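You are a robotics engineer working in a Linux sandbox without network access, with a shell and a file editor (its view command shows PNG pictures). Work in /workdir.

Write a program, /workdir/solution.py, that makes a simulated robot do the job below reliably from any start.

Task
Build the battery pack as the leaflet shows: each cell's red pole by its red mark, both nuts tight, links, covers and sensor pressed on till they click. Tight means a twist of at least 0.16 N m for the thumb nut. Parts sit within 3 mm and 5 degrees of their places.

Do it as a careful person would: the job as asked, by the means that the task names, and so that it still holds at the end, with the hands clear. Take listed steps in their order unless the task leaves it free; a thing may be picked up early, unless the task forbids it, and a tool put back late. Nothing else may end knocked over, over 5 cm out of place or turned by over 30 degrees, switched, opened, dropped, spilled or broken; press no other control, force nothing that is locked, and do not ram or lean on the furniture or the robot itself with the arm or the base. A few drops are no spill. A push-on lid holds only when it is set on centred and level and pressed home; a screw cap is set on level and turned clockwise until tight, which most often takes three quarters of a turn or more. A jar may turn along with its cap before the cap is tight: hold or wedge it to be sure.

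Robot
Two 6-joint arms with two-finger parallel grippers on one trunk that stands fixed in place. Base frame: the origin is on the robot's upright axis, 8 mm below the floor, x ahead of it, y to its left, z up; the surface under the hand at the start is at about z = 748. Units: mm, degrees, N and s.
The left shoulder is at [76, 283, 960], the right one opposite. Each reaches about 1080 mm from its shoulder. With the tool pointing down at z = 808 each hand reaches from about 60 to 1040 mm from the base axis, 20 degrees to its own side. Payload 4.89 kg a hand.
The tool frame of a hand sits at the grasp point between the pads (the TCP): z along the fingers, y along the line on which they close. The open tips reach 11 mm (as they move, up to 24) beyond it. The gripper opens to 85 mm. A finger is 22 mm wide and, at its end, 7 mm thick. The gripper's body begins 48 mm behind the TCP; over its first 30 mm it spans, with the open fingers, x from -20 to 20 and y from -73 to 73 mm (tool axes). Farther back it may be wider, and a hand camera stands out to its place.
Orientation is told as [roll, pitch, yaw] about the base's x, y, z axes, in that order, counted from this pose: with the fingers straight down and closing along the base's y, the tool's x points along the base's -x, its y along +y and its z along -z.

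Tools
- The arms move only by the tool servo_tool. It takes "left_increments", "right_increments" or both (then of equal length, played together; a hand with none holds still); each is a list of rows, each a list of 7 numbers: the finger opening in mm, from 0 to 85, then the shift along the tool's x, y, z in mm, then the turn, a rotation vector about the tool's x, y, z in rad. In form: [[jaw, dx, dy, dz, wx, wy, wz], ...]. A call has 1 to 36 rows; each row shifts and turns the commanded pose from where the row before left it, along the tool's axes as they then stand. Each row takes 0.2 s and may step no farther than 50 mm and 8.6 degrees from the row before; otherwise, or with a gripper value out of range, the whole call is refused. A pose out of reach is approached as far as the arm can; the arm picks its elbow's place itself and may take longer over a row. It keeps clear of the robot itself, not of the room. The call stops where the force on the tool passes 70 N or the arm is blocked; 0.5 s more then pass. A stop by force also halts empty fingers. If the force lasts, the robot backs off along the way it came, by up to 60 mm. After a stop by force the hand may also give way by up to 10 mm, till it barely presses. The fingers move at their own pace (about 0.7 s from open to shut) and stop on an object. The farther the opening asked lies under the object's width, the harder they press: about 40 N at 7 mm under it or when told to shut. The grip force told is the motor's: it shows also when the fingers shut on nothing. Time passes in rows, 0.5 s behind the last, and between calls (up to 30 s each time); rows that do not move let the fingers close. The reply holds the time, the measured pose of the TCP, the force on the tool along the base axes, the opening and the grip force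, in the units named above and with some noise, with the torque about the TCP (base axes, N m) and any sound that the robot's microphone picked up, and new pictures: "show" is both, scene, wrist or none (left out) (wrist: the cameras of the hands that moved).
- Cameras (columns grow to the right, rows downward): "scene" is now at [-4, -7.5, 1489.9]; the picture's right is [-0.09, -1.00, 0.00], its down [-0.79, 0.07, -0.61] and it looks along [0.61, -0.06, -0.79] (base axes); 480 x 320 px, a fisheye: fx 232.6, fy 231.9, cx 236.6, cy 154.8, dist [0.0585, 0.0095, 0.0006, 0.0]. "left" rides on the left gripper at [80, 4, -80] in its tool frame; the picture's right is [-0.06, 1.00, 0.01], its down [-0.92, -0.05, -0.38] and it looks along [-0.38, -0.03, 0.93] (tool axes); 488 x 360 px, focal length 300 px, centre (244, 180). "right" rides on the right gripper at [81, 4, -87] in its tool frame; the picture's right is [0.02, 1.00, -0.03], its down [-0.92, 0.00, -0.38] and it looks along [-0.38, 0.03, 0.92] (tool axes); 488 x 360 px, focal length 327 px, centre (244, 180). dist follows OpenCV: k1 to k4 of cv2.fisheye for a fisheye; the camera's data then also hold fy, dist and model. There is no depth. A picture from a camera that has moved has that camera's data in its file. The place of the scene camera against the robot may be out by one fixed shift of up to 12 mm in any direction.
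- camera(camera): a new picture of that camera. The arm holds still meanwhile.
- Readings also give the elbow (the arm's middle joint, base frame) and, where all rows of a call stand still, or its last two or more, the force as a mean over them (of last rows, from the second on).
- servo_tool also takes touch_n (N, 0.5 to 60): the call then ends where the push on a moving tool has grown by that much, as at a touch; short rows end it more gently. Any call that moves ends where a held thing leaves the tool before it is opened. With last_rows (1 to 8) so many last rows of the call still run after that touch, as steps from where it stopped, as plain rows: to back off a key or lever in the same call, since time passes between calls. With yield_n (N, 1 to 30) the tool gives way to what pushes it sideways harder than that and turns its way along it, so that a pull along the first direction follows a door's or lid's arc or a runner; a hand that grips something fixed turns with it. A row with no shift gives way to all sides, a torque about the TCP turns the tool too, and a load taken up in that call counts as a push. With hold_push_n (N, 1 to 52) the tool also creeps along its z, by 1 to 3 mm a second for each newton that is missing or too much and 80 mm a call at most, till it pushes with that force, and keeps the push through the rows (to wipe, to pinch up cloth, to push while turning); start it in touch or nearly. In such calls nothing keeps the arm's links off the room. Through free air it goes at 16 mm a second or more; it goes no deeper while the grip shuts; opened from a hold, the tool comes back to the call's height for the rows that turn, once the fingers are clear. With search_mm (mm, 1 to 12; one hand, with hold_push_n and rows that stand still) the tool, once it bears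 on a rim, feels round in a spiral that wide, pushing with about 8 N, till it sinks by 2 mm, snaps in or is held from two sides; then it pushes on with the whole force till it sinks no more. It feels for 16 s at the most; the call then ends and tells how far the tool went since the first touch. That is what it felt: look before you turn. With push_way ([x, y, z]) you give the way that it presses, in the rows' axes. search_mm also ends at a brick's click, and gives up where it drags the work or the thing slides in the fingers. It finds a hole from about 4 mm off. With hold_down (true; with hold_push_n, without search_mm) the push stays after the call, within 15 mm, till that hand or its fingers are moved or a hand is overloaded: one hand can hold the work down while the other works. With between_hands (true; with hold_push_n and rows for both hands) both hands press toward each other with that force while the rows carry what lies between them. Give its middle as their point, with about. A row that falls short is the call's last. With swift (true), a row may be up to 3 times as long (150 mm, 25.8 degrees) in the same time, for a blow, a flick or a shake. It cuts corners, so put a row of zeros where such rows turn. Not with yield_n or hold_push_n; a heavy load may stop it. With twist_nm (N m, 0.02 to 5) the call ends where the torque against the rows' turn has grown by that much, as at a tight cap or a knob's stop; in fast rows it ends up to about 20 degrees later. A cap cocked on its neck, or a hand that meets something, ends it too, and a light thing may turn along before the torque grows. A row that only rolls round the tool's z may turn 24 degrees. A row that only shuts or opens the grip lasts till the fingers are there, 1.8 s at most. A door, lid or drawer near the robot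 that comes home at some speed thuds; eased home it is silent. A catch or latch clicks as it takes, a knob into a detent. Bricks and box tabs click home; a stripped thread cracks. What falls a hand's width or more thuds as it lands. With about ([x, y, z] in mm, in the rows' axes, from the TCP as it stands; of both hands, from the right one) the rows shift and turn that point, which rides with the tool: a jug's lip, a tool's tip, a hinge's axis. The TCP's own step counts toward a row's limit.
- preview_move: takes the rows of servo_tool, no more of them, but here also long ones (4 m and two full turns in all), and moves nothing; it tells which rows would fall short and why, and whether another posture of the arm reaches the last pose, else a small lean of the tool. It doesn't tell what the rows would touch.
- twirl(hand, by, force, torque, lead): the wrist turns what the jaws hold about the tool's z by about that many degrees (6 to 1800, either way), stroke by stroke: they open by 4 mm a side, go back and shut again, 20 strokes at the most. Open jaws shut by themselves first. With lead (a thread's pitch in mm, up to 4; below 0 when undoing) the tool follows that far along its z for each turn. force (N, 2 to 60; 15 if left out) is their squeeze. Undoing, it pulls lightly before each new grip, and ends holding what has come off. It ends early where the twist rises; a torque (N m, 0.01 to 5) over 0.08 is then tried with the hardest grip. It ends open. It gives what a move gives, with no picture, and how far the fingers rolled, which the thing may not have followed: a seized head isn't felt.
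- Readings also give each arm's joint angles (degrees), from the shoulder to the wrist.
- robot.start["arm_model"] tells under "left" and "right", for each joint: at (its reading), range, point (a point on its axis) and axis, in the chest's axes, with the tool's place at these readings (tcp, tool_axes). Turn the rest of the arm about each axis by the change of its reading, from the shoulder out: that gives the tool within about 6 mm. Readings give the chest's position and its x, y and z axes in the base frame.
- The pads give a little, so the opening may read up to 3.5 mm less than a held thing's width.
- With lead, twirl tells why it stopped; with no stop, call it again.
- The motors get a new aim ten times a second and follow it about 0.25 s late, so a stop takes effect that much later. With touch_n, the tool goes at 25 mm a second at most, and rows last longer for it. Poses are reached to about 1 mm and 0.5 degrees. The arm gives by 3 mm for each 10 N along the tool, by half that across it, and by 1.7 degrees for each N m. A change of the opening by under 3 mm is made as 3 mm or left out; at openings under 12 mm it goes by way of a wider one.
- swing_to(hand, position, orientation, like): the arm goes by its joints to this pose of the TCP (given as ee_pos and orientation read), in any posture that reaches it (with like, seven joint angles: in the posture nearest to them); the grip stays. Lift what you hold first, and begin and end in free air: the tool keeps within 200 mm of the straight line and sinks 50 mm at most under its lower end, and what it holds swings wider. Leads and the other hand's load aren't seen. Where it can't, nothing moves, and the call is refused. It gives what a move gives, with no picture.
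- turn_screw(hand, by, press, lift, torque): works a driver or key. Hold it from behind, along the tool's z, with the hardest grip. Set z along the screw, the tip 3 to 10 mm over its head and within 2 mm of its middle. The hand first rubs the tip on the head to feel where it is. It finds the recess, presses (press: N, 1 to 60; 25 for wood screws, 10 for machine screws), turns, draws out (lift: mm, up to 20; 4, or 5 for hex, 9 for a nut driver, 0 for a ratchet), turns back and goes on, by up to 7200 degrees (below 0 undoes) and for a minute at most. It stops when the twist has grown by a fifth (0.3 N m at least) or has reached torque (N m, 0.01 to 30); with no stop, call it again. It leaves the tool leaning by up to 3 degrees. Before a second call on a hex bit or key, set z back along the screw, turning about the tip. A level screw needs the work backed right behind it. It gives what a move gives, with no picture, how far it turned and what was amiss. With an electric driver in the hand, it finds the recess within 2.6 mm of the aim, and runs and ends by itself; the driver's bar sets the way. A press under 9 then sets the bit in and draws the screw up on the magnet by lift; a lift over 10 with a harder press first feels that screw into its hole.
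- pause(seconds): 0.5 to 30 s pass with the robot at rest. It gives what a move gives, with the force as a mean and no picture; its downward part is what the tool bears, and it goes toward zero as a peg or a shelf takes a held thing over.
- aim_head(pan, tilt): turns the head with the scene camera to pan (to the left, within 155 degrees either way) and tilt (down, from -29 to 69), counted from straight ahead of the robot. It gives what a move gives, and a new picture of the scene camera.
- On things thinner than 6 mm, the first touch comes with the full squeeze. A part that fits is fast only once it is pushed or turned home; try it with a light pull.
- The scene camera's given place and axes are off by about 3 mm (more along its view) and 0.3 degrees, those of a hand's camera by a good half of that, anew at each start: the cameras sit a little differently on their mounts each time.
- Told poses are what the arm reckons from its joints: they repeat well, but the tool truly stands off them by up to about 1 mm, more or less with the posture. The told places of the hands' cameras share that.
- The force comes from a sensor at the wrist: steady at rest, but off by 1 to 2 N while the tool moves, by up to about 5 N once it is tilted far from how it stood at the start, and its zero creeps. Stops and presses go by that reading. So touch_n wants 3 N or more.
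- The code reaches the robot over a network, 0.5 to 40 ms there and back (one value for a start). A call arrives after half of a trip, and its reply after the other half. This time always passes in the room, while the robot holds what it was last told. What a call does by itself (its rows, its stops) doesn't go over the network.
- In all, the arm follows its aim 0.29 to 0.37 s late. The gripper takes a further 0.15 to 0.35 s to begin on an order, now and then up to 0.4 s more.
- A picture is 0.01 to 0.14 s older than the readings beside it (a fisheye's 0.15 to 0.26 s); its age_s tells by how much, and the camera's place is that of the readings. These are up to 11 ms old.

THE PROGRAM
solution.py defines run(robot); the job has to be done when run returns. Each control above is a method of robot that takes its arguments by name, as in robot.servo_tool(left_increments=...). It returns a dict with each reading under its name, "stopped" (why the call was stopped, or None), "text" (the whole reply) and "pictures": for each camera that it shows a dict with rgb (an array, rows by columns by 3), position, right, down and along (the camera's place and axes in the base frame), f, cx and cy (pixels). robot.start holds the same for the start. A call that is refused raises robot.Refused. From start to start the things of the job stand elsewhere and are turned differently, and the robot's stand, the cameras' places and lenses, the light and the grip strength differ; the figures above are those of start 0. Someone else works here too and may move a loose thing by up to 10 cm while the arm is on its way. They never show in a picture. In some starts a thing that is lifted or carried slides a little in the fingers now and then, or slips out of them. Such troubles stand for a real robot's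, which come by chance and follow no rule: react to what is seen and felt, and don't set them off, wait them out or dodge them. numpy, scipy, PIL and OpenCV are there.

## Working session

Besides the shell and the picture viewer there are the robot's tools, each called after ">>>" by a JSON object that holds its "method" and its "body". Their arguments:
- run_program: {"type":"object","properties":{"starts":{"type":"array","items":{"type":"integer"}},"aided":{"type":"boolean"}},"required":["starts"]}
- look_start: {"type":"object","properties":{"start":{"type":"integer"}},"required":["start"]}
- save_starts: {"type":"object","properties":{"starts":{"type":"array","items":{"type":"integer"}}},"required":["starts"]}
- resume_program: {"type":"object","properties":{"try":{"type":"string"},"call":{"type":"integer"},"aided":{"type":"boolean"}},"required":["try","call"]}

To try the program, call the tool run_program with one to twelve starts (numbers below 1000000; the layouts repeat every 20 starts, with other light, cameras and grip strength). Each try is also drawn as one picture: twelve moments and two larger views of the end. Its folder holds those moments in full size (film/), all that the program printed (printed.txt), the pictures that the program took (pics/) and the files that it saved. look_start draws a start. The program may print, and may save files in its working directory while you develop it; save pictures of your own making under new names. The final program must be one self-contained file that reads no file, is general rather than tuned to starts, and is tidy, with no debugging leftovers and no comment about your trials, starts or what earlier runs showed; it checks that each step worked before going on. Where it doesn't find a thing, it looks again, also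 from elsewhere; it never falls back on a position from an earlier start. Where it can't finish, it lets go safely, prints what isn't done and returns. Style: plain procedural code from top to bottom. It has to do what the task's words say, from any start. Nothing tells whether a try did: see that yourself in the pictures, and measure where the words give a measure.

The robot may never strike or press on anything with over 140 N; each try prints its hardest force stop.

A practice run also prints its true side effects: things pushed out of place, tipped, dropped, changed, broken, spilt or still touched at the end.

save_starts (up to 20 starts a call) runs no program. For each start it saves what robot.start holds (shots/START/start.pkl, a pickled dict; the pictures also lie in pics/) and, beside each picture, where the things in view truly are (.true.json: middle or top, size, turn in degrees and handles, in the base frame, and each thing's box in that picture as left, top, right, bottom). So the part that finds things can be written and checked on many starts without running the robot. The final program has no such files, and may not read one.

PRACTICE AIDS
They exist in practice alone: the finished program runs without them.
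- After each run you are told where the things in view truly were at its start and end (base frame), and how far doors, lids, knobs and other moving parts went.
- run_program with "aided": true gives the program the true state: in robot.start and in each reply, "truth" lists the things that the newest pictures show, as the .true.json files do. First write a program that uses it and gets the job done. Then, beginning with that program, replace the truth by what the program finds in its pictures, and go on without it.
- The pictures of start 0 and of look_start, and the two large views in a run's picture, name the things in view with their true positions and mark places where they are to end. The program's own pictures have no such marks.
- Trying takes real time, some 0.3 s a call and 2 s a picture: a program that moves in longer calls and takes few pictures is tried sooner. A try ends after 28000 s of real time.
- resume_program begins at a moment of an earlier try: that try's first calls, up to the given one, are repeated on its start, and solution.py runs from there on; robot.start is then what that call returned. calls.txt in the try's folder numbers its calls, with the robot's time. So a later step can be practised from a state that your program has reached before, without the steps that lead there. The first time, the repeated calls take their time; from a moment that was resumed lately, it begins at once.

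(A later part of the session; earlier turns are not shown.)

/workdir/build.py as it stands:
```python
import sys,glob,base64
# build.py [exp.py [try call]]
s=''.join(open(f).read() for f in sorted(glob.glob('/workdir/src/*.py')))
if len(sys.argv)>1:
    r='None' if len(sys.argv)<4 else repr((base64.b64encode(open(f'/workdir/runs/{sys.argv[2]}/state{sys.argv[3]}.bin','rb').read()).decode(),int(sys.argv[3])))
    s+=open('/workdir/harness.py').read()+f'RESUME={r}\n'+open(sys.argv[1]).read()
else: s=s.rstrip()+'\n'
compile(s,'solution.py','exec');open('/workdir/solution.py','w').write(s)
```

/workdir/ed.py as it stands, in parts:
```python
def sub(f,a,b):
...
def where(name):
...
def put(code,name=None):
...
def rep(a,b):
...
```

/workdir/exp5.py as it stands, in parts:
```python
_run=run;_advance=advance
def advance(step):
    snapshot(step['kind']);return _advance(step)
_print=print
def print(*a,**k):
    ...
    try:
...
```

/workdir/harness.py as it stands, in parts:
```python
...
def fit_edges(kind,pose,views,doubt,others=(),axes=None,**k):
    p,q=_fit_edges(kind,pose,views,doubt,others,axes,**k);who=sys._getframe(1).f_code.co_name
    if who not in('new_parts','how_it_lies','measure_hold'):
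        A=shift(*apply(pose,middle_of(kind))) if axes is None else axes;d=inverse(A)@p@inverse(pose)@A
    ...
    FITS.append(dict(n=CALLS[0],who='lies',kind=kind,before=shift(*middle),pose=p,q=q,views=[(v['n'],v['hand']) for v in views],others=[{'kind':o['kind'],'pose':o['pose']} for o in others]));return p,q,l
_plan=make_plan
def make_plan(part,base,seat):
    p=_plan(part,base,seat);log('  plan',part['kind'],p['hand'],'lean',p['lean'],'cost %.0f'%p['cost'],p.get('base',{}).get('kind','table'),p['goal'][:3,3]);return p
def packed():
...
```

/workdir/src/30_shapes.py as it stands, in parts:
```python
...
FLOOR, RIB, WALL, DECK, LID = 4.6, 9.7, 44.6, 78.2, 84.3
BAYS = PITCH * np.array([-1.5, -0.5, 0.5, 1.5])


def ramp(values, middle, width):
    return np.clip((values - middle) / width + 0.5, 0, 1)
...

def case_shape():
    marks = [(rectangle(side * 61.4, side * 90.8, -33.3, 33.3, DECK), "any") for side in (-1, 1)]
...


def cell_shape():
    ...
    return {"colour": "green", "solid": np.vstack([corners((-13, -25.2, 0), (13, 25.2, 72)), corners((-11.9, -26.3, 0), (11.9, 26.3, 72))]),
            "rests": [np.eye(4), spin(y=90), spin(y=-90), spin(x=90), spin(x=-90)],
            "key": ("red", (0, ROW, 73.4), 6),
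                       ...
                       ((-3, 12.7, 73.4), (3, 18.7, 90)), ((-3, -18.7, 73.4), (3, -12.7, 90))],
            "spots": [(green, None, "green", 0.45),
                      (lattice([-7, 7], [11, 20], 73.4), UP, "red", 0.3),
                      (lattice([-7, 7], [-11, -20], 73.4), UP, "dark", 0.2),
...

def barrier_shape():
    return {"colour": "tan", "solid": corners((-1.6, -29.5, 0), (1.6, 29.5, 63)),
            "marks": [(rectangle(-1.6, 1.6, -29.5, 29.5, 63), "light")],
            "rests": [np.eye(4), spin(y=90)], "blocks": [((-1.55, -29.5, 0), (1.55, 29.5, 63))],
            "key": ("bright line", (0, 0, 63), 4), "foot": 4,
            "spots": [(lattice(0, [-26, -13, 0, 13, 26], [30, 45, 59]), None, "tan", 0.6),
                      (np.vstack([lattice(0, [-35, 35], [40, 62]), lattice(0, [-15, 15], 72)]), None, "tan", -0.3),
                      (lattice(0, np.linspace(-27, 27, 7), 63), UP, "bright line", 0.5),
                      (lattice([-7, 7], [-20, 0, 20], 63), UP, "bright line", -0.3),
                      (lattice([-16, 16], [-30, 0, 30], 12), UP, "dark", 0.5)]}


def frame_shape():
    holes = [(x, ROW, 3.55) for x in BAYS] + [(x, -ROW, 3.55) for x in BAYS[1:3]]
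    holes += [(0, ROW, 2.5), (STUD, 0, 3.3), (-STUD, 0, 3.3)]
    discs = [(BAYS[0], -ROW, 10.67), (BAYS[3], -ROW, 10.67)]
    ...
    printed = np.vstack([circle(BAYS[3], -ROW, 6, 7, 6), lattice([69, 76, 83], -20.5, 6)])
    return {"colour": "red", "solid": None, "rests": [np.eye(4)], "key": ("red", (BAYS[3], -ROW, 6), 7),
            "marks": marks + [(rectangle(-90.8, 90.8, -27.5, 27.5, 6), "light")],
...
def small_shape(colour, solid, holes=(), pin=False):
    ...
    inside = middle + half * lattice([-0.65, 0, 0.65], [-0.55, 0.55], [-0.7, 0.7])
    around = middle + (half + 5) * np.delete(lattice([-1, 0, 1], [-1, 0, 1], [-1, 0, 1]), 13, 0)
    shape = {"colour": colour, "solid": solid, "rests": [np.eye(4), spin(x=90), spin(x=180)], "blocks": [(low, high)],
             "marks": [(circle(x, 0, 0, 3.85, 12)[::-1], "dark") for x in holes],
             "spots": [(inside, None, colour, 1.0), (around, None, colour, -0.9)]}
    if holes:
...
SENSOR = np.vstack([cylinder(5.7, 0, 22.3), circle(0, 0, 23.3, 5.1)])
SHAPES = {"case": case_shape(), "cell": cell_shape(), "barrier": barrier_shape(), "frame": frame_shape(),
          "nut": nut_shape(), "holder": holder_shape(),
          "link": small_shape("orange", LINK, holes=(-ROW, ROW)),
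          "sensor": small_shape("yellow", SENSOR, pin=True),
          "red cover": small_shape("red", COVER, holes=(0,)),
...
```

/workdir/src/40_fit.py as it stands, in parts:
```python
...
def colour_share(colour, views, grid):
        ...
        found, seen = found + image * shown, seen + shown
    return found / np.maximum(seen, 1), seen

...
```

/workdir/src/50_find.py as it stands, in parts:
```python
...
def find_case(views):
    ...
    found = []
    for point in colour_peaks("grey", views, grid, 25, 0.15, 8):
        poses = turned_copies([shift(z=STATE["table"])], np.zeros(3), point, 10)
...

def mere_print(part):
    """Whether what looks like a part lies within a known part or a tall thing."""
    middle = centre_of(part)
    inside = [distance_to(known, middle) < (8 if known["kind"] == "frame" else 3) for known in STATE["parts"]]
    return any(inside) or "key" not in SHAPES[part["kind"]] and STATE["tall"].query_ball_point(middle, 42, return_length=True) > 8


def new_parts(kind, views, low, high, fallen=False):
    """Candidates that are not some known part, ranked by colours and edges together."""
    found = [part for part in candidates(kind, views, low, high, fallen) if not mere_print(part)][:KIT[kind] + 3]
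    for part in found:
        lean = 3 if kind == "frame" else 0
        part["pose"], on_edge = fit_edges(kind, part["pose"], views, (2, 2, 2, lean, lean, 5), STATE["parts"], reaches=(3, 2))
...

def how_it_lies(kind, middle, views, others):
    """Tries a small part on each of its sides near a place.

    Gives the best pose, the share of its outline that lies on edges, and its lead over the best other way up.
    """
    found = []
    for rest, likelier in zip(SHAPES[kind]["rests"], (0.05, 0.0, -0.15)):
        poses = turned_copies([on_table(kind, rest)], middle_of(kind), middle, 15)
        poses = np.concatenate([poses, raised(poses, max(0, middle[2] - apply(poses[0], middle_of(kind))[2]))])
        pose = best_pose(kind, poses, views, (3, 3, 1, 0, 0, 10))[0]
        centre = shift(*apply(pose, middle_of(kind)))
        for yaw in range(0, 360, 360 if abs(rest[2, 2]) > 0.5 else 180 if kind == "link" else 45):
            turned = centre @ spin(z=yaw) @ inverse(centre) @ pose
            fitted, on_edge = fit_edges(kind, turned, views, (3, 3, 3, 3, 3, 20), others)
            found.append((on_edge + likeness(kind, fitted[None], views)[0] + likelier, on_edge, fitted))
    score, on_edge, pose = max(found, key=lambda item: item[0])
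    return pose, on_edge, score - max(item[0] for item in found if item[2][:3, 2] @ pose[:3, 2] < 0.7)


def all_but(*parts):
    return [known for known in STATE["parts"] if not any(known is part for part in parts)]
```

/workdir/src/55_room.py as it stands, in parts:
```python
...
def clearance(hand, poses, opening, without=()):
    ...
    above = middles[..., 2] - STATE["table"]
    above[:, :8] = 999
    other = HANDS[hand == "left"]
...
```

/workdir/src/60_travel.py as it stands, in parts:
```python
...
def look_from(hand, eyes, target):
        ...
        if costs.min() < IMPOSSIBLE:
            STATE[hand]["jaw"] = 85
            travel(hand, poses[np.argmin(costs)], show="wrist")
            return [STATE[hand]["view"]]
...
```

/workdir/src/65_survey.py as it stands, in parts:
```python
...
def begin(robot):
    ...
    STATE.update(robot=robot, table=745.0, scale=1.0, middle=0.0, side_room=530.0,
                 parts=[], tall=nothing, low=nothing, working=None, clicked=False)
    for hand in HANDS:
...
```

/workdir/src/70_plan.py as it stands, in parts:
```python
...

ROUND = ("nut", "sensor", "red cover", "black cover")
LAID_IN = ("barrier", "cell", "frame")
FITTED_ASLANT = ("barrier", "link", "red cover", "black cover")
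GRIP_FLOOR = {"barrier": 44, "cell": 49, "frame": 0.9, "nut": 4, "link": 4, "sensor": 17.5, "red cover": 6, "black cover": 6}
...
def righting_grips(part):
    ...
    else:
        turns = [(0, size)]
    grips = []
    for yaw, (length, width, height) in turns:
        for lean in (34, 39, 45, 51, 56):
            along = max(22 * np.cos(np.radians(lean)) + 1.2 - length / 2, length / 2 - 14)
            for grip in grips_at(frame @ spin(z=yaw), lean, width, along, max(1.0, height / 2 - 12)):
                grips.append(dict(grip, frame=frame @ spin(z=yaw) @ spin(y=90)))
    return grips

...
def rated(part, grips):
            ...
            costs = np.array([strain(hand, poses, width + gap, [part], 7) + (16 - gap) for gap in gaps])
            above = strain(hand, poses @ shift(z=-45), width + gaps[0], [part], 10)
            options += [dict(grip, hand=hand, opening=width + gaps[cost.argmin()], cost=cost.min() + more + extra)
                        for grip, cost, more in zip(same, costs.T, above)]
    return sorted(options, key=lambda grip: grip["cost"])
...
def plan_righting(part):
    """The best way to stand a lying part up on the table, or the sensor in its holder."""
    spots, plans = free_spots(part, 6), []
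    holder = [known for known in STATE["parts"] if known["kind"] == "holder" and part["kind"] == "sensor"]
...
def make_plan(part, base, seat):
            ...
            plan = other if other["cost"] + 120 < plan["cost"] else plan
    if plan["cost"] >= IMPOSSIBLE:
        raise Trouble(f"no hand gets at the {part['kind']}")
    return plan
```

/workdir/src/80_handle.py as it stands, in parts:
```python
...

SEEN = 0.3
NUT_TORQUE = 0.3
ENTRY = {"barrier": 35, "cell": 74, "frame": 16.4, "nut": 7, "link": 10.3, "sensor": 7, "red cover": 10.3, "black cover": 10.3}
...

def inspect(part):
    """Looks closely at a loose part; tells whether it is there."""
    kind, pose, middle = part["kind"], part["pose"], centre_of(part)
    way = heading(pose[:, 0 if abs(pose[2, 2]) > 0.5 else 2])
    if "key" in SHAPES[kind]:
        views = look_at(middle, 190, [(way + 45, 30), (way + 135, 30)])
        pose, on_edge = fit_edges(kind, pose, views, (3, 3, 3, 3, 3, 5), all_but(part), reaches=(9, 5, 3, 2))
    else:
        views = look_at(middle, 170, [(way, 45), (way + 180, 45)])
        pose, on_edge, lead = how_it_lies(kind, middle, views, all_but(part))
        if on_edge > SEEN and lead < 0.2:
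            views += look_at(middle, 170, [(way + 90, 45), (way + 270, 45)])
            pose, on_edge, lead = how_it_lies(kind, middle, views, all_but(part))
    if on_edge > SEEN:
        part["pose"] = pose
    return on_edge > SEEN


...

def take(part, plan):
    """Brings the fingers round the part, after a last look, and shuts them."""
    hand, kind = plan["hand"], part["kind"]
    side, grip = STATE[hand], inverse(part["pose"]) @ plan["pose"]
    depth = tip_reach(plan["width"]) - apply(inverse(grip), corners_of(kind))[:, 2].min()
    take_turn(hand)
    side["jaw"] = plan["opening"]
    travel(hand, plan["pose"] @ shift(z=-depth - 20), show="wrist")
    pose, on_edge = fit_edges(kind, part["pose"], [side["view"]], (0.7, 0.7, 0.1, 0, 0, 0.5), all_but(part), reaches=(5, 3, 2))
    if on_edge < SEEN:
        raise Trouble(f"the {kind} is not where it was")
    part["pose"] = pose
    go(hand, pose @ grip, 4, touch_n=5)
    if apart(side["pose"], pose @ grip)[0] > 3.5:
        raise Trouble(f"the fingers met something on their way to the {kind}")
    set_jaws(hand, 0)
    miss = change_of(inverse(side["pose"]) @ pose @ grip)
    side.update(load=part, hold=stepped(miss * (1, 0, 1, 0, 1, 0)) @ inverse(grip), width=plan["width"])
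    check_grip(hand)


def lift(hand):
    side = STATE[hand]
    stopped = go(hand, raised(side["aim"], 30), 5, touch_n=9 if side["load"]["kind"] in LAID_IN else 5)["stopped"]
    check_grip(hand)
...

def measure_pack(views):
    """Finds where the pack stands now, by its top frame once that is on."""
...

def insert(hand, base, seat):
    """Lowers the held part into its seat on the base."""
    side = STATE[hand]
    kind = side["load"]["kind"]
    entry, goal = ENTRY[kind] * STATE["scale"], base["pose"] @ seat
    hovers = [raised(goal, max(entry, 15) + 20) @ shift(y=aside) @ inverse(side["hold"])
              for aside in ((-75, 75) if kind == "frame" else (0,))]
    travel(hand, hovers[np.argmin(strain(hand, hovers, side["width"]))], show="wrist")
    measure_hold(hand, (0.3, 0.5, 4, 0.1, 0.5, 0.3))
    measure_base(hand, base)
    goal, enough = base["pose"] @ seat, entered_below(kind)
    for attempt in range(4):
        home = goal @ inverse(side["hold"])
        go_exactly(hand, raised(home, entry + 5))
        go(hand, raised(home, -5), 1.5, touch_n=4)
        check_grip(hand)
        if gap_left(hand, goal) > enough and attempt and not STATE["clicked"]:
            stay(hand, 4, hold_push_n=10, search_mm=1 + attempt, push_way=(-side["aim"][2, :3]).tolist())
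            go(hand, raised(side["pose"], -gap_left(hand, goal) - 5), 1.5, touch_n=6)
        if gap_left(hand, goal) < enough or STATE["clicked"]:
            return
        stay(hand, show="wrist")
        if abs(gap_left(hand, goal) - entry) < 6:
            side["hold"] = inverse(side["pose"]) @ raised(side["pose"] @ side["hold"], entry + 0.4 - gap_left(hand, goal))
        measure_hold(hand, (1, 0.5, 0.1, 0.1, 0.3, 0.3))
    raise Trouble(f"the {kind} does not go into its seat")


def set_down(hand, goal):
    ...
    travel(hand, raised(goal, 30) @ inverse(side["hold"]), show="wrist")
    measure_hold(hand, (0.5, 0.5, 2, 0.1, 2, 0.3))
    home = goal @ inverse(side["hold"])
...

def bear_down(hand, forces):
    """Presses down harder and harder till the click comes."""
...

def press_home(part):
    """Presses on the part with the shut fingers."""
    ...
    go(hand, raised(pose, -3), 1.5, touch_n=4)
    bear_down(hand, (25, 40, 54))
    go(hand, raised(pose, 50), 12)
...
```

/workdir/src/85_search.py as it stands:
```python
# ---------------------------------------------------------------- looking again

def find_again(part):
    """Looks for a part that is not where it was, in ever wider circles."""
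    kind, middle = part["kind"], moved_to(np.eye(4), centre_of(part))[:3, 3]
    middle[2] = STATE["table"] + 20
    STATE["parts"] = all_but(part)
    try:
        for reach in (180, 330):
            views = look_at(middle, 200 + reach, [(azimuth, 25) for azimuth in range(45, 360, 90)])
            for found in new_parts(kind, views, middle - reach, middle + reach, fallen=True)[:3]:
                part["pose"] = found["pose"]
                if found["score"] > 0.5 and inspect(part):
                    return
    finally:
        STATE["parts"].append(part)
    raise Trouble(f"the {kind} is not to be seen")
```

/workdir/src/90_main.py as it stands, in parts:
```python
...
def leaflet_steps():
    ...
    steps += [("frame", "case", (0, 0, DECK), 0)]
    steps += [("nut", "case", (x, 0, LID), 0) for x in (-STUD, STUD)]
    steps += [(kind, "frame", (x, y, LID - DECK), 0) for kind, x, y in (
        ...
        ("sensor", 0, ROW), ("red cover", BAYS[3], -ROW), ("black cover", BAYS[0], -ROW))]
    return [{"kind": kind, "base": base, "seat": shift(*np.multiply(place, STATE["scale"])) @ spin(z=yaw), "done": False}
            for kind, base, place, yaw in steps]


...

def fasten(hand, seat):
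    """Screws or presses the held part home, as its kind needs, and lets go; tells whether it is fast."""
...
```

```bash
cd /workdir && cp -r src src_v1 && python - <<'E'
from ed import *
# ---- shapes
put('''def surroundings(low, high):
    """Points 5 mm outside a box."""
    return np.delete(lattice(*np.linspace(np.subtract(low, 5), np.add(high, 5), 3).T), 13, 0)


'''+where('case_shape')[2].group(),'case_shape')
rep('''"rests": [np.eye(4), spin(y=90), spin(y=-90), spin(x=90), spin(x=-90)],''','''"rests": [np.eye(4), spin(y=90), spin(y=-90), spin(x=90), spin(x=-90), spin(x=180)],''')
rep('''            "spots": [(green, None, "green", 0.45),
''','''            "spots": [(green, None, "green", 0.6), (surroundings((-13, -26, 0), (13, 26, 72)), None, "green", -0.4),
''')
put('''def barrier_shape():
    shape = small_shape("tan", corners((-1.6, -29.5, 0), (1.6, 29.5, 63)))
    rim = np.vstack([lattice(0, [-34, 34], [10, 31, 53]), lattice(0, [-20, 0, 20], [-4.5, 67.5])])
    return dict(shape, marks=[(rectangle(-1.6, 1.6, -29.5, 29.5, 63), "light")], rests=[np.eye(4), spin(y=90), spin(x=90)],
                spots=[(lattice(0, [-25, -9, 9, 25], [5, 22, 41, 58]), None, "tan", 1.0), (rim, None, "tan", -0.7)])


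def racked_barrier_shape():
    return dict(barrier_shape(), key=("bright line", (0, 0, 63), 4), feet=(4,), spots=[
        (lattice(0, [-26, -13, 0, 13, 26], [30, 45, 59]), None, "tan", 0.6),
        (np.vstack([lattice(0, [-35, 35], [40, 62]), lattice(0, [-15, 15], 72)]), None, "tan", -0.3),
        (lattice(0, np.linspace(-27, 27, 7), 63), UP, "bright line", 0.5),
        (lattice([-7, 7], [-20, 0, 20], 63), UP, "bright line", -0.3),
        (lattice([-16, 16], [-30, 0, 30], 12), UP, "dark", 0.5)])
''','barrier_shape')
rep('''"solid": None, "rests": [np.eye(4)], "key": ("red", (BAYS[3], -ROW, 6), 7),''','''"solid": None, "rests": [np.eye(4), spin(x=60), spin(x=-60)], "key": ("red", (BAYS[3], -ROW, 6), 7),''')
rep('''    around = middle + (half + 5) * np.delete(lattice([-1, 0, 1], [-1, 0, 1], [-1, 0, 1]), 13, 0)
''','')
rep('(around, None, colour, -0.9)','(surroundings(low, high), None, colour, -0.9)')
rep('''"barrier": barrier_shape(), "frame": frame_shape(),
          "nut": nut_shape(), "holder": holder_shape(),
          "link": small_shape("orange", LINK, holes=(-ROW, ROW)),
          "sensor": small_shape("yellow", SENSOR, pin=True),''','''"barrier": barrier_shape(), "racked barrier": racked_barrier_shape(),
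          "frame": frame_shape(), "nut": nut_shape(), "holder": holder_shape(),
          "link": dict(small_shape("orange", LINK, holes=(-ROW, ROW)), rests=[np.eye(4), spin(x=90), spin(x=180), spin(y=90)]),
          "sensor": dict(small_shape("yellow", SENSOR, pin=True), feet=(0, 12)),''')
# ---- fitting
put('''def colour_peaks(colour, views, grids, blur, least, count):
    """The places on a stack of level grids where most views show this colour."""
    width = blur / (grids[0][1, 0, 0] - grids[0][0, 0, 0])
    shares = [colour_share(colour, views, grid)[0] for grid in grids]
    share = np.array([cv2.GaussianBlur(layer, (0, 0), width) - cv2.GaussianBlur(layer, (0, 0), 3 * width) for layer in shares])
    peaks = (share == ndimage.maximum_filter(share, int(3 * width) + 2)) & (share > least)
    return np.array(grids)[peaks][np.argsort(-share[peaks])][:count]
''')
rep('colour_peaks("grey", views, grid,','colour_peaks("grey", views, [grid],')
rep('return found / np.maximum(seen, 1), seen','return found / np.maximum(seen, 2), seen')
put('''def candidates(kind, views, low, high, fallen):
    """Everything in this stretch of the table that looks like such a part, the likeliest first.

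    A fallen part is also looked for on its other sides, leaning, and on top of other things.
    """
    model = "racked barrier" if kind == "barrier" and not fallen else kind
    shape, size = SHAPES[model], np.median(np.ptp(corners_of(kind), axis=0))
    poses = [on_table(kind, rest) for rest in shape["rests"]]
    colour, key, blur = shape["colour"], middle_of(kind), min(size / 3, 12)
    if "key" in shape and (kind == "frame" or not fallen):
        colour, key, blur = shape["key"]
        key, poses = np.multiply(key, STATE["scale"]), poses if fallen else poses[:1]
    level = np.mean([apply(pose, key)[2] for pose in poses[:3]])
    grids = [level_grid(low, high, 2, level + height) for height in (range(0, 100, 12) if fallen else shape.get("feet", [0]))]
    play_room, rounds = ((5, 5, 5, 10, 10, 10), 10) if fallen else ((5, 5, 1, 0, 0, 10), 7)
    if kind == "frame":
        poses = poses + [raised(poses[0], 10) @ spin(x=lean) for lean in (-20, 0, 20)]
        play_room, rounds = (8, 8, 8, 6, 6, 6), 16
    found = []
    for point in colour_peaks(colour, views, grids, blur, 0.04, 16 if model == kind else 40):
        tried = raised(turned_copies(poses, key, point, 10), point[2] - level)
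        if likeness(model, tried, views).max() > 0.15:
            pose, score = best_pose(model, tried, views, play_room, rounds)
            found.append({"kind": kind, "pose": pose, "score": score, "sure": kind in LAID_IN and not fallen})
    distinct = []
    for part in sorted(found, key=lambda part: -part["score"]):
        if all(np.linalg.norm(centre_of(part) - centre_of(other)) > 0.55 * size for other in distinct):
            distinct.append(part)
    return distinct
''')
put('''def mere_print(part):
    """Whether what looks like a part lies within a known part or a tall thing."""
    middle = centre_of(part)
    inside = [distance_to_blocks(known, middle) < (4 if known.get("fitted") else 8 if known["kind"] == "frame" else 3)
              for known in STATE["parts"]]
    if part["kind"] in LAID_IN:
        return any(inside)
    in_case = distance_to(STATE["case"], middle + 12 * UP) < 3
    return any(inside) or in_case or STATE["tall"].query_ball_point(middle, 42, return_length=True) > 8
''')
rep('lean = 3 if kind == "frame" else 0','lean = 3 if kind == "frame" or fallen else 0')
put('''def how_it_lies(kind, middle, views, others):
    """Tries a part on each of its sides and each way round near a place, level at first and then leaning.

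    Gives the best pose, the share of its outline that lies on edges, and its lead over the best other way up.
    """
    found, slack = [], 9 if kind in LAID_IN else 3
    for lean in (0, 15):
        for rest in SHAPES[kind]["rests"]:
            poses = turned_copies([on_table(kind, rest)], middle_of(kind), middle, 15)
            poses = np.concatenate([poses, raised(poses, max(0, middle[2] - apply(poses[0], middle_of(kind))[2]))])
            pose = best_pose(kind, poses, views, (slack, slack, slack if lean else 1, lean, lean, 10), 14 if lean else 7)[0]
            axes = moved_to(resting_frame({"kind": kind, "pose": pose})[0], apply(pose, middle_of(kind)))
            for yaw in range(0, 360, 90 if kind not in ROUND else 360 if abs(rest[2, 2]) > 0.5 else 45):
                turned = axes @ spin(z=yaw) @ inverse(axes) @ pose
                if np.ptp(likeness(kind, np.array([pose, turned]), views)) < (0.7 if kind in ROUND or yaw == 180 else 0.2):
                    fitted, on_edge = fit_edges(kind, turned, views, (3, 3, 3, lean, lean, 20), others, reaches=(6 + slack / 2, 5, 3, 2))
                    likelier = 0.1 * rest[2, 2] - 0.05 * rest[2, 2] ** 2 - 0.008 * lean
                    found.append((on_edge + likeness(kind, fitted[None], views)[0] + likelier, on_edge, fitted))
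        score, on_edge, pose = max(found, key=lambda item: item[0])
        if on_edge > 0.65:
            break
    agreements = np.array([item[2][:3, 2] @ pose[:3, 2] for item in found])
    rivals = (np.abs(agreements) if kind == "barrier" else agreements) < 0.7
    return pose, on_edge, score - np.max([item[0] for item in found], where=rivals, initial=0)


def where_expected(part, views):
    """Fits a part near its known pose, a small correction being likelier than a large one."""
    axes = moved_to(resting_frame(part)[0], centre_of(part))
    sway = (3, 3) if axes[2, 2] < 0.99 or part["kind"] == "frame" and not part.get("fitted") else (0, 3 * (part["kind"] == "barrier"))
    near, far = (fit_edges(part["kind"], part["pose"], views, (2, 2, 2, *sway, 3), all_but(part), axes, reaches)
                 for reaches in ((3, 2), (9, 5, 3, 2)))
    return far if far[1] > near[1] + 0.02 else near
''','how_it_lies')
rep('''ROUND = ("nut", "sensor", "red cover", "black cover")
LAID_IN = ("barrier", "cell", "frame")
''','')
rep('''BAYS = PITCH * np.array([-1.5, -0.5, 0.5, 1.5])
''','''BAYS = PITCH * np.array([-1.5, -0.5, 0.5, 1.5])
ROUND = ("nut", "sensor", "red cover", "black cover")
LAID_IN = ("barrier", "cell", "frame")
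''')
# ---- room, looking
rep('above[:, :8] = 999','above[:, :8] = 4 * above[:, :8] - 3')
rep('''            STATE[hand]["jaw"] = 85
            travel(hand, poses''','''            STATE[hand]["jaw"] = 85
            travel(hand, poses''')
put('''def sight_blocked(eye, target):
    """How badly tall things and parts stand between an eye and a point."""
    tall = STATE["tall"].query(np.linspace(eye, target, 14)[:-3])[0].min() < 25
    return 2 * tall + any(behind(eye, target[None], part["pose"], np.array(SHAPES[part["kind"]]["blocks"]) * STATE["scale"])[0]
                          for part in STATE["parts"] if distance_to_blocks(part, target) > 2)


def look_round(hand, target, distance, ways):
    """Pictures of a point from several ways, each given as a heading and an angle from the upright."""
    views = []
    for azimuth, slant in ways:
        eyes = [target + apply(spin(z=azimuth + aside) @ spin(y=slant * steeper), UP) * distance * farther
                for steeper in (1, 0.7, 0.3) for farther in (1, 1.25, 1.6) for aside in (0, 25, -25, 55, -55)]
        views += look_from(hand, (eye for badly in (0, 1) for eye in eyes if sight_blocked(eye, target) == badly), target)
    return views
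''')
# ---- planning
rep('''    else:
        turns = [(0, size)]
''','''    else:
        turns = [(yaw, size) for yaw in ((0, 180) if part["kind"] == "barrier" else (0,))]
    foot = 38 * STATE["scale"] if part["kind"] == "barrier" else 1.2
''')
rep('''+ 1.2 - length / 2, length / 2 - 14)''','''+ foot - length / 2, length / 2 - 14)''')
rep('''                grips.append(dict(grip, frame=frame @ spin(z=yaw) @ spin(y=90)))
    return grips''','''                grips.append(dict(grip, frame=frame @ spin(z=yaw) @ spin(y=90)))
    return [grip for grip in grips if grip["width"] < 70]''')
rep('''            above = strain(hand, poses @ shift(z=-45), width + gaps[0], [part], 10)
''','''            above = strain(hand, poses @ shift(z=-45), width + gaps[0], [part], 10)
            above += [90 * sum(np.all(np.less(apart(pose, failed), (12, 25))) for failed in STATE["failed"]) for pose in poses]
''')
rep('clicked=False)','clicked=False, failed=[])')
rep('spots, plans = free_spots(part, 6), []','spots, plans = free_spots(part, 6), [{"cost": np.inf}]')
# ---- handling
put('''def inspect(part):
    """Looks closely at a part, from more sides when in doubt; tells whether it is there."""
    kind, middle, views = part["kind"], centre_of(part), []
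    way = heading(resting_frame(part)[0][:, 0]) + 45 * (kind in LAID_IN)
    distance, slant = (200, 32) if kind in LAID_IN else (170, 45)
    for turn in (0, 90):
        views += look_at(middle, distance, [(way + turn, slant), (way + turn + 180, slant)])
        pose, on_edge, lead = (*where_expected(part, views), 1) if part["sure"] else (None, -1, 0)
        if on_edge < CLEAR:
            other = how_it_lies(kind, middle, views, all_but(part))
            pose, on_edge, lead = other if other[1] > on_edge + 0.12 else (pose, on_edge, lead)
        if on_edge < 0.2 or on_edge > CLEAR and lead > 0.2:
            break
    if on_edge > SEEN:
        part.update(pose=pose, sure=True)
    return on_edge > SEEN
''')
rep('SEEN = 0.3\n','SEEN, CLEAR = 0.3, 0.5\n')
rep('NUT_TORQUE = 0.3','NUT_TORQUE = 0.26')
put('''def grip_fits(hand):
    return STATE[hand]["opening"] > 0.5 and -4.5 < STATE[hand]["opening"] - STATE[hand]["width"] < 2.5


def check_grip(hand):
    if not grip_fits(hand):
        raise Trouble(f"the fingers stand {STATE[hand]['opening']:.1f} mm apart, which does not fit the part")
''')
put('''def take(part, plan):
    """Brings the fingers round the part, after a last look, and shuts them."""
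    hand, kind = plan["hand"], part["kind"]
    side, grip = STATE[hand], inverse(part["pose"]) @ plan["pose"]
    depth = tip_reach(plan["width"]) - apply(inverse(grip), corners_of(kind))[:, 2].min()
    flat = resting_frame(part)[1][2] < 4 and centre_of(part)[2] < STATE["table"] + 4.5
    take_turn(hand)
    side["jaw"] = plan["width"] + 7 if flat else plan["opening"]
    travel(hand, plan["pose"] @ shift(z=-depth - 20), show="wrist")
    pose, on_edge = fit_edges(kind, part["pose"], [side["view"]], (0.5, 0.5, 0.1, 0, 0, 0.3), all_but(part), reaches=(3.5, 2))
    STATE["failed"].append(plan["pose"])
    if on_edge < 0.25:
        raise Trouble("it is not where it was")
    part["pose"] = pose
    go(hand, raised(pose @ grip, -2.5 * flat), 4 - 2 * flat, touch_n=4)
    if apart(side["pose"], pose @ grip)[0] > 3.5:
        go(hand, side["aim"] @ shift(z=-30))
        raise Trouble("the fingers met something on their way to it")
    set_jaws(hand, 0)
    miss = change_of(inverse(side["pose"]) @ pose @ grip)
    side.update(load=part, hold=stepped(miss * (1, 0, 1, 0, 1, 0)) @ inverse(grip), width=plan["width"], origin=pose)
    check_grip(hand)
    STATE["failed"].pop()
''')
put('''def lift(hand, height):
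    side = STATE[hand]
    stopped = go(hand, raised(side["aim"], height), 5, touch_n=9 if side["load"]["kind"] in LAID_IN else 5)["stopped"]
    check_grip(hand)
    if stopped:
        STATE["failed"].append(side["pose"])
        let_go(hand)
        raise Trouble("it does not come free")
''')
put('''def measure_hold(hand):
    """Finds in the newest picture how far the part has slid down between the fingers, before or after the hand turned."""
    side = STATE[hand]
    part, pose, fits = side["load"], side["pose"] @ side["hold"], []
    check_grip(hand)
    tools = side["pose"], side["origin"] @ inverse(side["hold"])
    for pitch in {10 * round(heading(-tool[2, 2::-2]) / 10) for tool in tools}:
        pads = side["pose"] @ shift(z=15) @ spin(y=pitch)
        for slide in (0, 3, 6, 9, 12):
            fitted, on_edge = fit_edges(part["kind"], shift(*pads[:3, 2] * slide) @ pose, [side["view"]],
                                        (0.3, 0.5, 3, 0.1, 0.6, 0.3), axes=pads, reaches=(6, 3, 2))
            fits.append((on_edge - 0.005 * slide, fitted))
    part["pose"] = max(fits, key=lambda fit: fit[0])[1]
    side["hold"] = inverse(side["pose"]) @ part["pose"]
''')
put('','measure_pack')
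put('''def move_base(base, pose):
    """Notes where a base truly stands, with all that is fitted to it."""
    change = pose @ inverse(base["pose"])
    for part in STATE["parts"]:
        if part is base or part.get("fitted") and base.get("fitted"):
            part["pose"] = change @ part["pose"]


def measure_base(hand, base):
    """Looks at the thing that is to take a part, and round about if it has gone."""
    take_turn(hand)
    for _ in range(3):
        middle, way = centre_of(base), heading(base["pose"][:, 0])
        views = look_round(hand, middle, 240 if base is STATE["case"] else 200, [(way + 20, 24), (way + 200, 24)])
        pose, on_edge = where_expected(base, views) if views else (None, 0)
        if on_edge > 0.4:
            return move_base(base, pose)
        views = look_at(middle, 400, [(way + turn, 25) for turn in range(45, 360, 90)])
        spots = level_grid(middle - 120, middle + 121, 10, 0).reshape(-1, 3)
        poses = np.concatenate([turned_copies([base["pose"]], middle_of(base["kind"]), spot, 12) for spot in spots])
        move_base(base, best_pose(base["kind"], poses, views, (6, 6, 0, 0, 0, 6), 10)[0])
    raise Trouble(f"the {base['kind']} is not to be seen")
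''')
put('''def insert(hand, base, seat):
    """Lowers the held part into its seat on the base, feeling for the way in if it meets the rim."""
    side = STATE[hand]
    kind = side["load"]["kind"]
    entry = ENTRY[kind] * STATE["scale"]
    travel(hand, raised(base["pose"] @ seat, max(entry, 15) + 20) @ inverse(side["hold"]), show="wrist")
    measure_hold(hand)
    if kind not in ("cell", "frame"):
        pose, on_edge = fit_edges(base["kind"], base["pose"], [side["view"]], (0.5, 0.5, 0.1, 0, 0, 0.3), all_but(base), reaches=(3, 2))
        move_base(base, pose if on_edge > 0.65 else base["pose"])
    goal = base["pose"] @ seat
    for aside, search in ((0, 2), (0.8, 3), (-0.8, 4)):
        home = goal @ shift(x=aside) @ inverse(side["hold"])
        go_exactly(hand, raised(home, entry + 5))
        for feeling in (False, True):
            if feeling:
                stay(hand, 4, hold_push_n=10, search_mm=search, push_way=(-side["aim"][2, :3]).tolist())
                home = raised(side["pose"], -gap_left(hand, goal))
            go(hand, raised(home, -5), 1.5, touch_n=4)
            check_grip(hand)
            if gap_left(hand, goal) > entered_below(kind):
                stay(hand, show="wrist")
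                measure_hold(hand)
            if gap_left(hand, goal) < entered_below(kind) or STATE["clicked"]:
                return
    raise Trouble("it does not go into its seat")
''')
rep('measure_hold(hand, (0.5, 0.5, 2, 0.1, 2, 0.3))','measure_hold(hand)')
rep('def press_home(part):','def press_home(part, forces):')
rep('bear_down(hand, (25, 40, 54))','bear_down(hand, forces)')
put('''def roll_to(hand, roll, pace, **options):
    """Turns the hand about the tool's axis; tells whether the twist rose."""
    start = STATE[hand]["aim"]
    turn = roll - posture(hand, start)["roll"]
    path = [start @ spin(z=angle) for angle in np.linspace(0, turn, int(abs(turn) / pace) + 2)[1:]]
    return "twist" in (play({hand: path}, **options)["stopped"] or "")


def tighten(hand, seat):
    """Runs the held nut down its stud stroke by stroke, then turns it tight slowly while pressing the pack down."""
    side = STATE[hand]
    centred = moved_to(seat @ DOWNWARD, [*seat[:2, 3], side["pose"][2, 3]])
    rolls, now = np.arange(-150, 131, 10), posture(hand, side["pose"])["roll"]
    blocked = rolls[strain(hand, [with_roll(hand, centred, roll) for roll in rolls], 34, [side["load"]], 4) > 30]
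    first = max([-150, *blocked[blocked < now - 5] + 15])
    last = min([first + 210, 130, *blocked[blocked > now + 5] - 35])
    lowest, turned = (seat @ inverse(side["hold"]))[2, 3], 0
    for _ in range(40):
        now = posture(hand, side["aim"])["roll"]
        set_jaws(hand, side["width"] - 4)
        if roll_to(hand, max(last, now + 20), 6, twist_nm=0.1, hold_push_n=4):
            set_jaws(hand, side["width"] + 6)
            set_jaws(hand, 0)
            check_grip(hand)
            stay(hand, 10, hold_push_n=20)
            if roll_to(hand, posture(hand, side["aim"])["roll"] + 20, 0.6, twist_nm=NUT_TORQUE, hold_push_n=20):
                stay(hand, 6, hold_push_n=2)
                return True
        check_grip(hand)
        turned += posture(hand, side["aim"])["roll"] - now
        if turned > 3600:
            break
        set_jaws(hand, side["width"] + 10)
        roll_to(hand, first, 22)
        go(hand, with_roll(hand, moved_to(centred, [*seat[:2, 3], max(lowest, side["pose"][2, 3])]), first))
        trim_aim(hand)
    return False
''')
open('src/85_search.py','w').write('''# ---------------------------------------------------------------- looking again

def find_again(part):
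    """Looks for a part that is not where it was: near by, in a wider circle, then on the whole table."""
    kind, middle, tried = part["kind"], np.r_[centre_of(part)[:2], STATE["table"] + 30], []
    STATE["parts"] = all_but(part)
    try:
        for reach in (170, 320, 900):
            ways = [(azimuth + reach, 25) for azimuth in range(0, 360, 90)]
            views = look_at(middle, 200 + reach, ways) if reach < 900 else survey(30)
            low, high = np.maximum(middle[:2] - reach, WORK_AREA[0]), np.minimum(middle[:2] + reach, WORK_AREA[1])
            for found in new_parts(kind, views, low, high, fallen=True)[:3]:
                if found["score"] > 0.6 and all(np.linalg.norm(centre_of(found) - place) > 15 for place in tried):
                    tried.append(centre_of(found))
                    if inspect(found) and not mere_print(found):
                        return part.update(found)
    finally:
        STATE["parts"].append(part)
    raise Trouble("it is not to be seen")


''')
f='src/90_main.py'
s=open(f).read();s=s[:s.index('def fasten')]+'''def next_part(kind, base):
    """The loose part of this kind that lies nearest, unless no hand got at it."""
    loose = [part for part in STATE["parts"] if part["kind"] == kind and not part.get("fitted")]
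    return min(loose, key=lambda part: (part.get("awkward", 0), np.linalg.norm(centre_of(part) - centre_of(base))),
               default={"kind": kind, "pose": STATE["case"]["pose"], "lost": True})


def carry(step, base):
    """Takes the step's part to its seat or a move nearer to it; gives the hand if it now holds the part in its seat."""
    part = step["part"]
    plan = make_plan(part, base, step["seat"])
    if plan["cost"] >= IMPOSSIBLE:
        part["awkward"], step["part"] = part.get("awkward", 0) + 1, None
        raise Trouble("no hand gets at it")
    hand = plan["hand"]
    if "base" in plan:
        seat = inverse(plan["base"]["pose"]) @ plan["goal"]
        measure_base(hand, plan["base"])
    take(part, plan)
    if in_seat(part, base["pose"] @ step["seat"], entered_below(part["kind"])):
        return hand
    lift(hand, 30)
    if "base" in plan:
        insert(hand, plan["base"], seat)
    else:
        set_down(hand, plan["goal"])
    return hand if plan.get("base") is base else let_go(hand)


def advance(step, base):
    """Does the next thing that a step needs; tells whether its part is now in for good."""
    kind = step["kind"]
    part = step["part"] = step["part"] or next_part(kind, base)
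    if part.pop("lost", False) or not inspect(part):
        find_again(part)
    seat = base["pose"] @ step["seat"]
    if STATE["clicked"] or (kind in LAID_IN or step["tight"]) and in_seat(part, seat, 2.5):
        return True
    if kind != "nut" and in_seat(part, seat, entered_below(kind)):
        press_home(part, [12] if kind in LAID_IN else [25, 40, 54])
        return STATE["clicked"]
    hand = carry(step, base)
    if not hand:
        return False
    seat = base["pose"] @ step["seat"]
    if kind == "nut":
        step["tight"] = tighten(hand, seat)
    elif kind not in LAID_IN:
        bear_down(hand, [12, 24, 38, 54])
    let_go(hand)
    part["pose"], on_edge = fit_edges(kind, seat, [STATE[hand]["view"]], (0.5, 0.5, 2, 0, 0, 0.3), all_but(part), reaches=(3, 2))
    return STATE["clicked"] or (kind in LAID_IN or step["tight"]) and on_edge > 0.45 and in_seat(part, seat, 2.0)


def free_hands():
    """After some trouble: puts back what a hand still holds, or else lets go where it is, and gets clear."""
    for hand in HANDS:
        side, part = STATE[hand], STATE[hand]["load"]
        if not part:
            continue
        stay(hand, 4)
        if side["opening"] < 1.5:
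            part.update(pose=moved_to(part["pose"], [*side["pose"][:2, 3], STATE["table"]]), lost=True, sure=False)
            side["load"] = None
            go(hand, raised(side["aim"], 60), 12)
        elif grip_fits(hand) and not STATE["clicked"] and not side.pop("putting back", False):
            side["putting back"] = True
            lift(hand, 45)
            set_down(hand, side["origin"])
            let_go(hand)
        else:
            go(hand, raised(side["aim"], -200), 5, touch_n=3)
            let_go(hand)
            part["sure"] = False
        side.pop("putting back", None)


def build():
    for step in STATE["steps"]:
        base = next(part for part in STATE["parts"] if part["kind"] == step["base"])
        STATE.update(clicked=False, failed=[])
        for _ in range(12):
            if not step["done"]:
                try:
                    free_hands()
                    step["done"] = advance(step, base)
                except Trouble as trouble:
                    print(f"{step['kind']}: {trouble}")
        if not step["done"]:
            raise Trouble("giving up")
        step["part"].update(fitted=True, pose=base["pose"] @ step["seat"])


def run(robot):
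    begin(robot)
    take_stock()
    for hand in HANDS[::-1]:
        calibrate(hand)
    STATE["steps"] = leaflet_steps()
    build()
    park(STATE["working"])
    print("done")
'''
open(f,'w').write(s)
rep('''@ spin(z=yaw), "done": False}
''','''@ spin(z=yaw),
             "part": None, "tight": False, "done": False}
''')
rep('''("nut", "case", (x, 0, LID), 0)''','''("nut", "frame", (x, 0, LID - DECK), 0)''')
rep('''    if plan["cost"] >= IMPOSSIBLE:
        raise Trouble(f"no hand gets at the {part['kind']}")
    return plan''','    return plan')
E
grep -h "insert r.*touch_n\|measure_pack" runs/024_start5/log.txt | sed -n 9,16p | cut -c1-150
```

```text
[144] advance>insert r 20 {'touch_n': 4} t=586.4 [613.4, 45.2, 827.7] F [0.7, -0.4, 1.2] T [0.05, 0.11, 0.01] w 53.0 56.0 STOP:stopped in row 17 (righ
[154]   fit measure_pack frame on_edge 0.83 moved [-0.03  0.06 -0.1 ] [-0.   -0.   -0.09] at [613.28  45.8  806.71] yaw -86.4 tilt 0.4
[157] advance>insert r 14 {'touch_n': 4} t=632.9 [608.0, 122.0, 845.7] F [0.3, 0.0, 0.3] T [-0.05, 0.1, 0.0] w 21.1 56.4 STOP:stopped in row 6 (right 
[173]   fit measure_pack frame on_edge 0.87 moved [-0.33 -0.83  0.29] [-0.   -0.   -0.27] at [612.94  44.97 807.  ] yaw -86.7 tilt 0.4
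[175] advance>insert r 14 {'touch_n': 4} t=847.2 [617.3, -32.6, 846.1] F [0.9, -0.2, 1.2] T [0.02, 0.11, -0.01] w 22.8 57.0 STOP:stopped in row 8 (rig
[203]   fit measure_pack frame on_edge 0.91 moved [ 0.23  1.02 -0.04] [0.   0.   0.74] at [613.18  45.99 806.96] yaw -85.9 tilt 0.4
[221]   fit measure_pack frame on_edge 0.85 moved [-0.45 -0.43 -0.15] [ 0.   -0.   -0.24] at [612.73  45.56 806.81] yaw -86.2 tilt 0.4
[223] advance>insert r 16 {'touch_n': 4} t=1183.5 [611.6, 15.1, 836.8] F [2.0, 0.2, -0.2] T [-0.09, -0.02, 0.01] w 43.5 56.3 STOP:stopped in row 13 (r
```

```bash
cd /workdir && export OMP_NUM_THREADS=1 OPENBLAS_NUM_THREADS=1 && python - <<'E'
from ed import *
rep('''            part.update(pose=moved_to(part["pose"], [*side["pose"][:2, 3], STATE["table"]]), lost=True, sure=False)
''','''            below = [place for place in side["places"] if np.linalg.norm((side["pose"] @ side["hold"] - place)[:2, 3]) < 10]
            part["pose"] = below[0] if below else moved_to(part["pose"], [*side["pose"][:2, 3], STATE["table"]])
            part.update(lost=not below, sure=part["kind"] in LAID_IN)
''')
rep('origin=pose)','places=[pose, plan["goal"]])')
rep('side["origin"] @ inverse','side["places"][0] @ inverse')
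rep('set_down(hand, side["origin"])','set_down(hand, side["places"][0])')
sub('harness.py',"'how_it_lies','measure_hold')","'how_it_lies','measure_hold','<genexpr>')")
sub('harness.py',"_plan=make_plan","""_where=where_expected
def where_expected(part,views):
    p,q=_where(part,views);log('  where',part['kind'],'on_edge %.2f'%q,'moved',(p-part['pose'])[:3,3],'at',p[:3,3],'yaw %.1f tilt %.1f'%(heading(p[:,0]),angle_between(p[:3,2],UP)))
    FITS.append(dict(n=CALLS[0],who='where',kind=part['kind'],before=part['pose'],pose=p,q=q,views=[(v['n'],v['hand']) for v in views],others=[{'kind':o['kind'],'pose':o['pose']} for o in all_but(part)]));return p,q
_new=new_parts
def new_parts(kind,views,low,high,fallen=False):
    r=_new(kind,views,low,high,fallen);log('  new',kind,*[f"{np.round(centre_of(p)).astype(int)}{p['score']:.2f}" for p in r[:5]]);return r
_plan=make_plan""")
sub('harness.py',"log('  plan',part['kind'],p['hand'],'lean',p['lean'],'cost %.0f'%p['cost'],p.get('base',{}).get('kind','table'),p['goal'][:3,3])","log('  plan',part['kind'],p.get('hand'),'lean',p.get('lean'),'cost %.0f'%p['cost'],p.get('base',{}).get('kind','table'),p.get('goal',np.eye(4))[:3,3])")
sub('exp5.py',"def advance(step):\n    snapshot(step['kind']);return _advance(step)","def advance(step,base):\n    snapshot(step['kind']);return _advance(step,base)")
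E
cat t9.py; cat > t15.py <<'E'
from fits import *
import time
V,F,T=loadrun('024_start0');ks=sorted(V);print([k[0] for k in ks if 125<k[0]<150])
STATE['parts']=[p for p in STATE['parts'] if p.get('fitted') or p['kind']!='cell']
vs=[V[k] for k in ks if 127<k[0]<134][:4];m=np.array([651,138]);t=time.time()
r=new_parts('cell',vs,m-170,m+170,True);print(time.time()-t,[(centre_of(p),p['score'],p['pose'][:3,2]) for p in r]);t=time.time()
p,q,l=how_it_lies('cell',centre_of(r[0]),vs,STATE['parts']);print(time.time()-t,centre_of(dict(kind='cell',pose=p)),q,l,angle_between(p[:3,2],UP))
E
python t15.py
```

```text
import dev
from dev import *
from multiprocessing import Pool
def job(n):
    cv2.setNumThreads(1)
    V,T=load2(n);dev.survey=lambda:[v for v in V if v['tag']=='survey'];STATE['tall']=STATE['low']=cKDTree(np.zeros((0,3)));take_stock()
    print(n,[(p['kind'],int(d)) for p in STATE['parts'][1:] if (d:=min(np.linalg.norm((centre_of(p)-t['centre'])[:2]) for t in T if t['name']==NAME[p['kind']]))>7],[round(p['score'],1) for p in STATE['parts'][1:]])
    return roommap(T)
L=[0,3,8,14,19,6];save(Pool(2).map(job,L),3,labels=L)
[126, 127, 128, 129, 130, 131, 132, 133, 134, 136, 137, 138, 139, 140, 141, 142, 143, 146, 149]
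0.30454277992248535 [(array([715.05, 189.36, 788.56]), 1.4869704740665948, array([0.88, 0.1 , 0.46]))]
1.9516844749450684 [715.49 190.39 786.76] 0.6564671006457308 0.5036322842885793 63.26879081352082
```

```bash
cd /workdir && export OMP_NUM_THREADS=1 OPENBLAS_NUM_THREADS=1 && python t9.py 2>&1 | tail -8 && python build.py exp5.py
```

```text
    L=[0,3,8,14,19,6];save(Pool(2).map(job,L),3,labels=L)
                           ~~~~~~~~~~~^^^^^^^
    return self._map_async(func, iterable, mapstar, chunksize).get()
           ~~~~~~~~~~~~~~~~~~~~~~~~~~~~~~~~~~~~~~~~~~~~~~~~~~~~~~~^^
    raise self._value
KeyError: 'holder'
```

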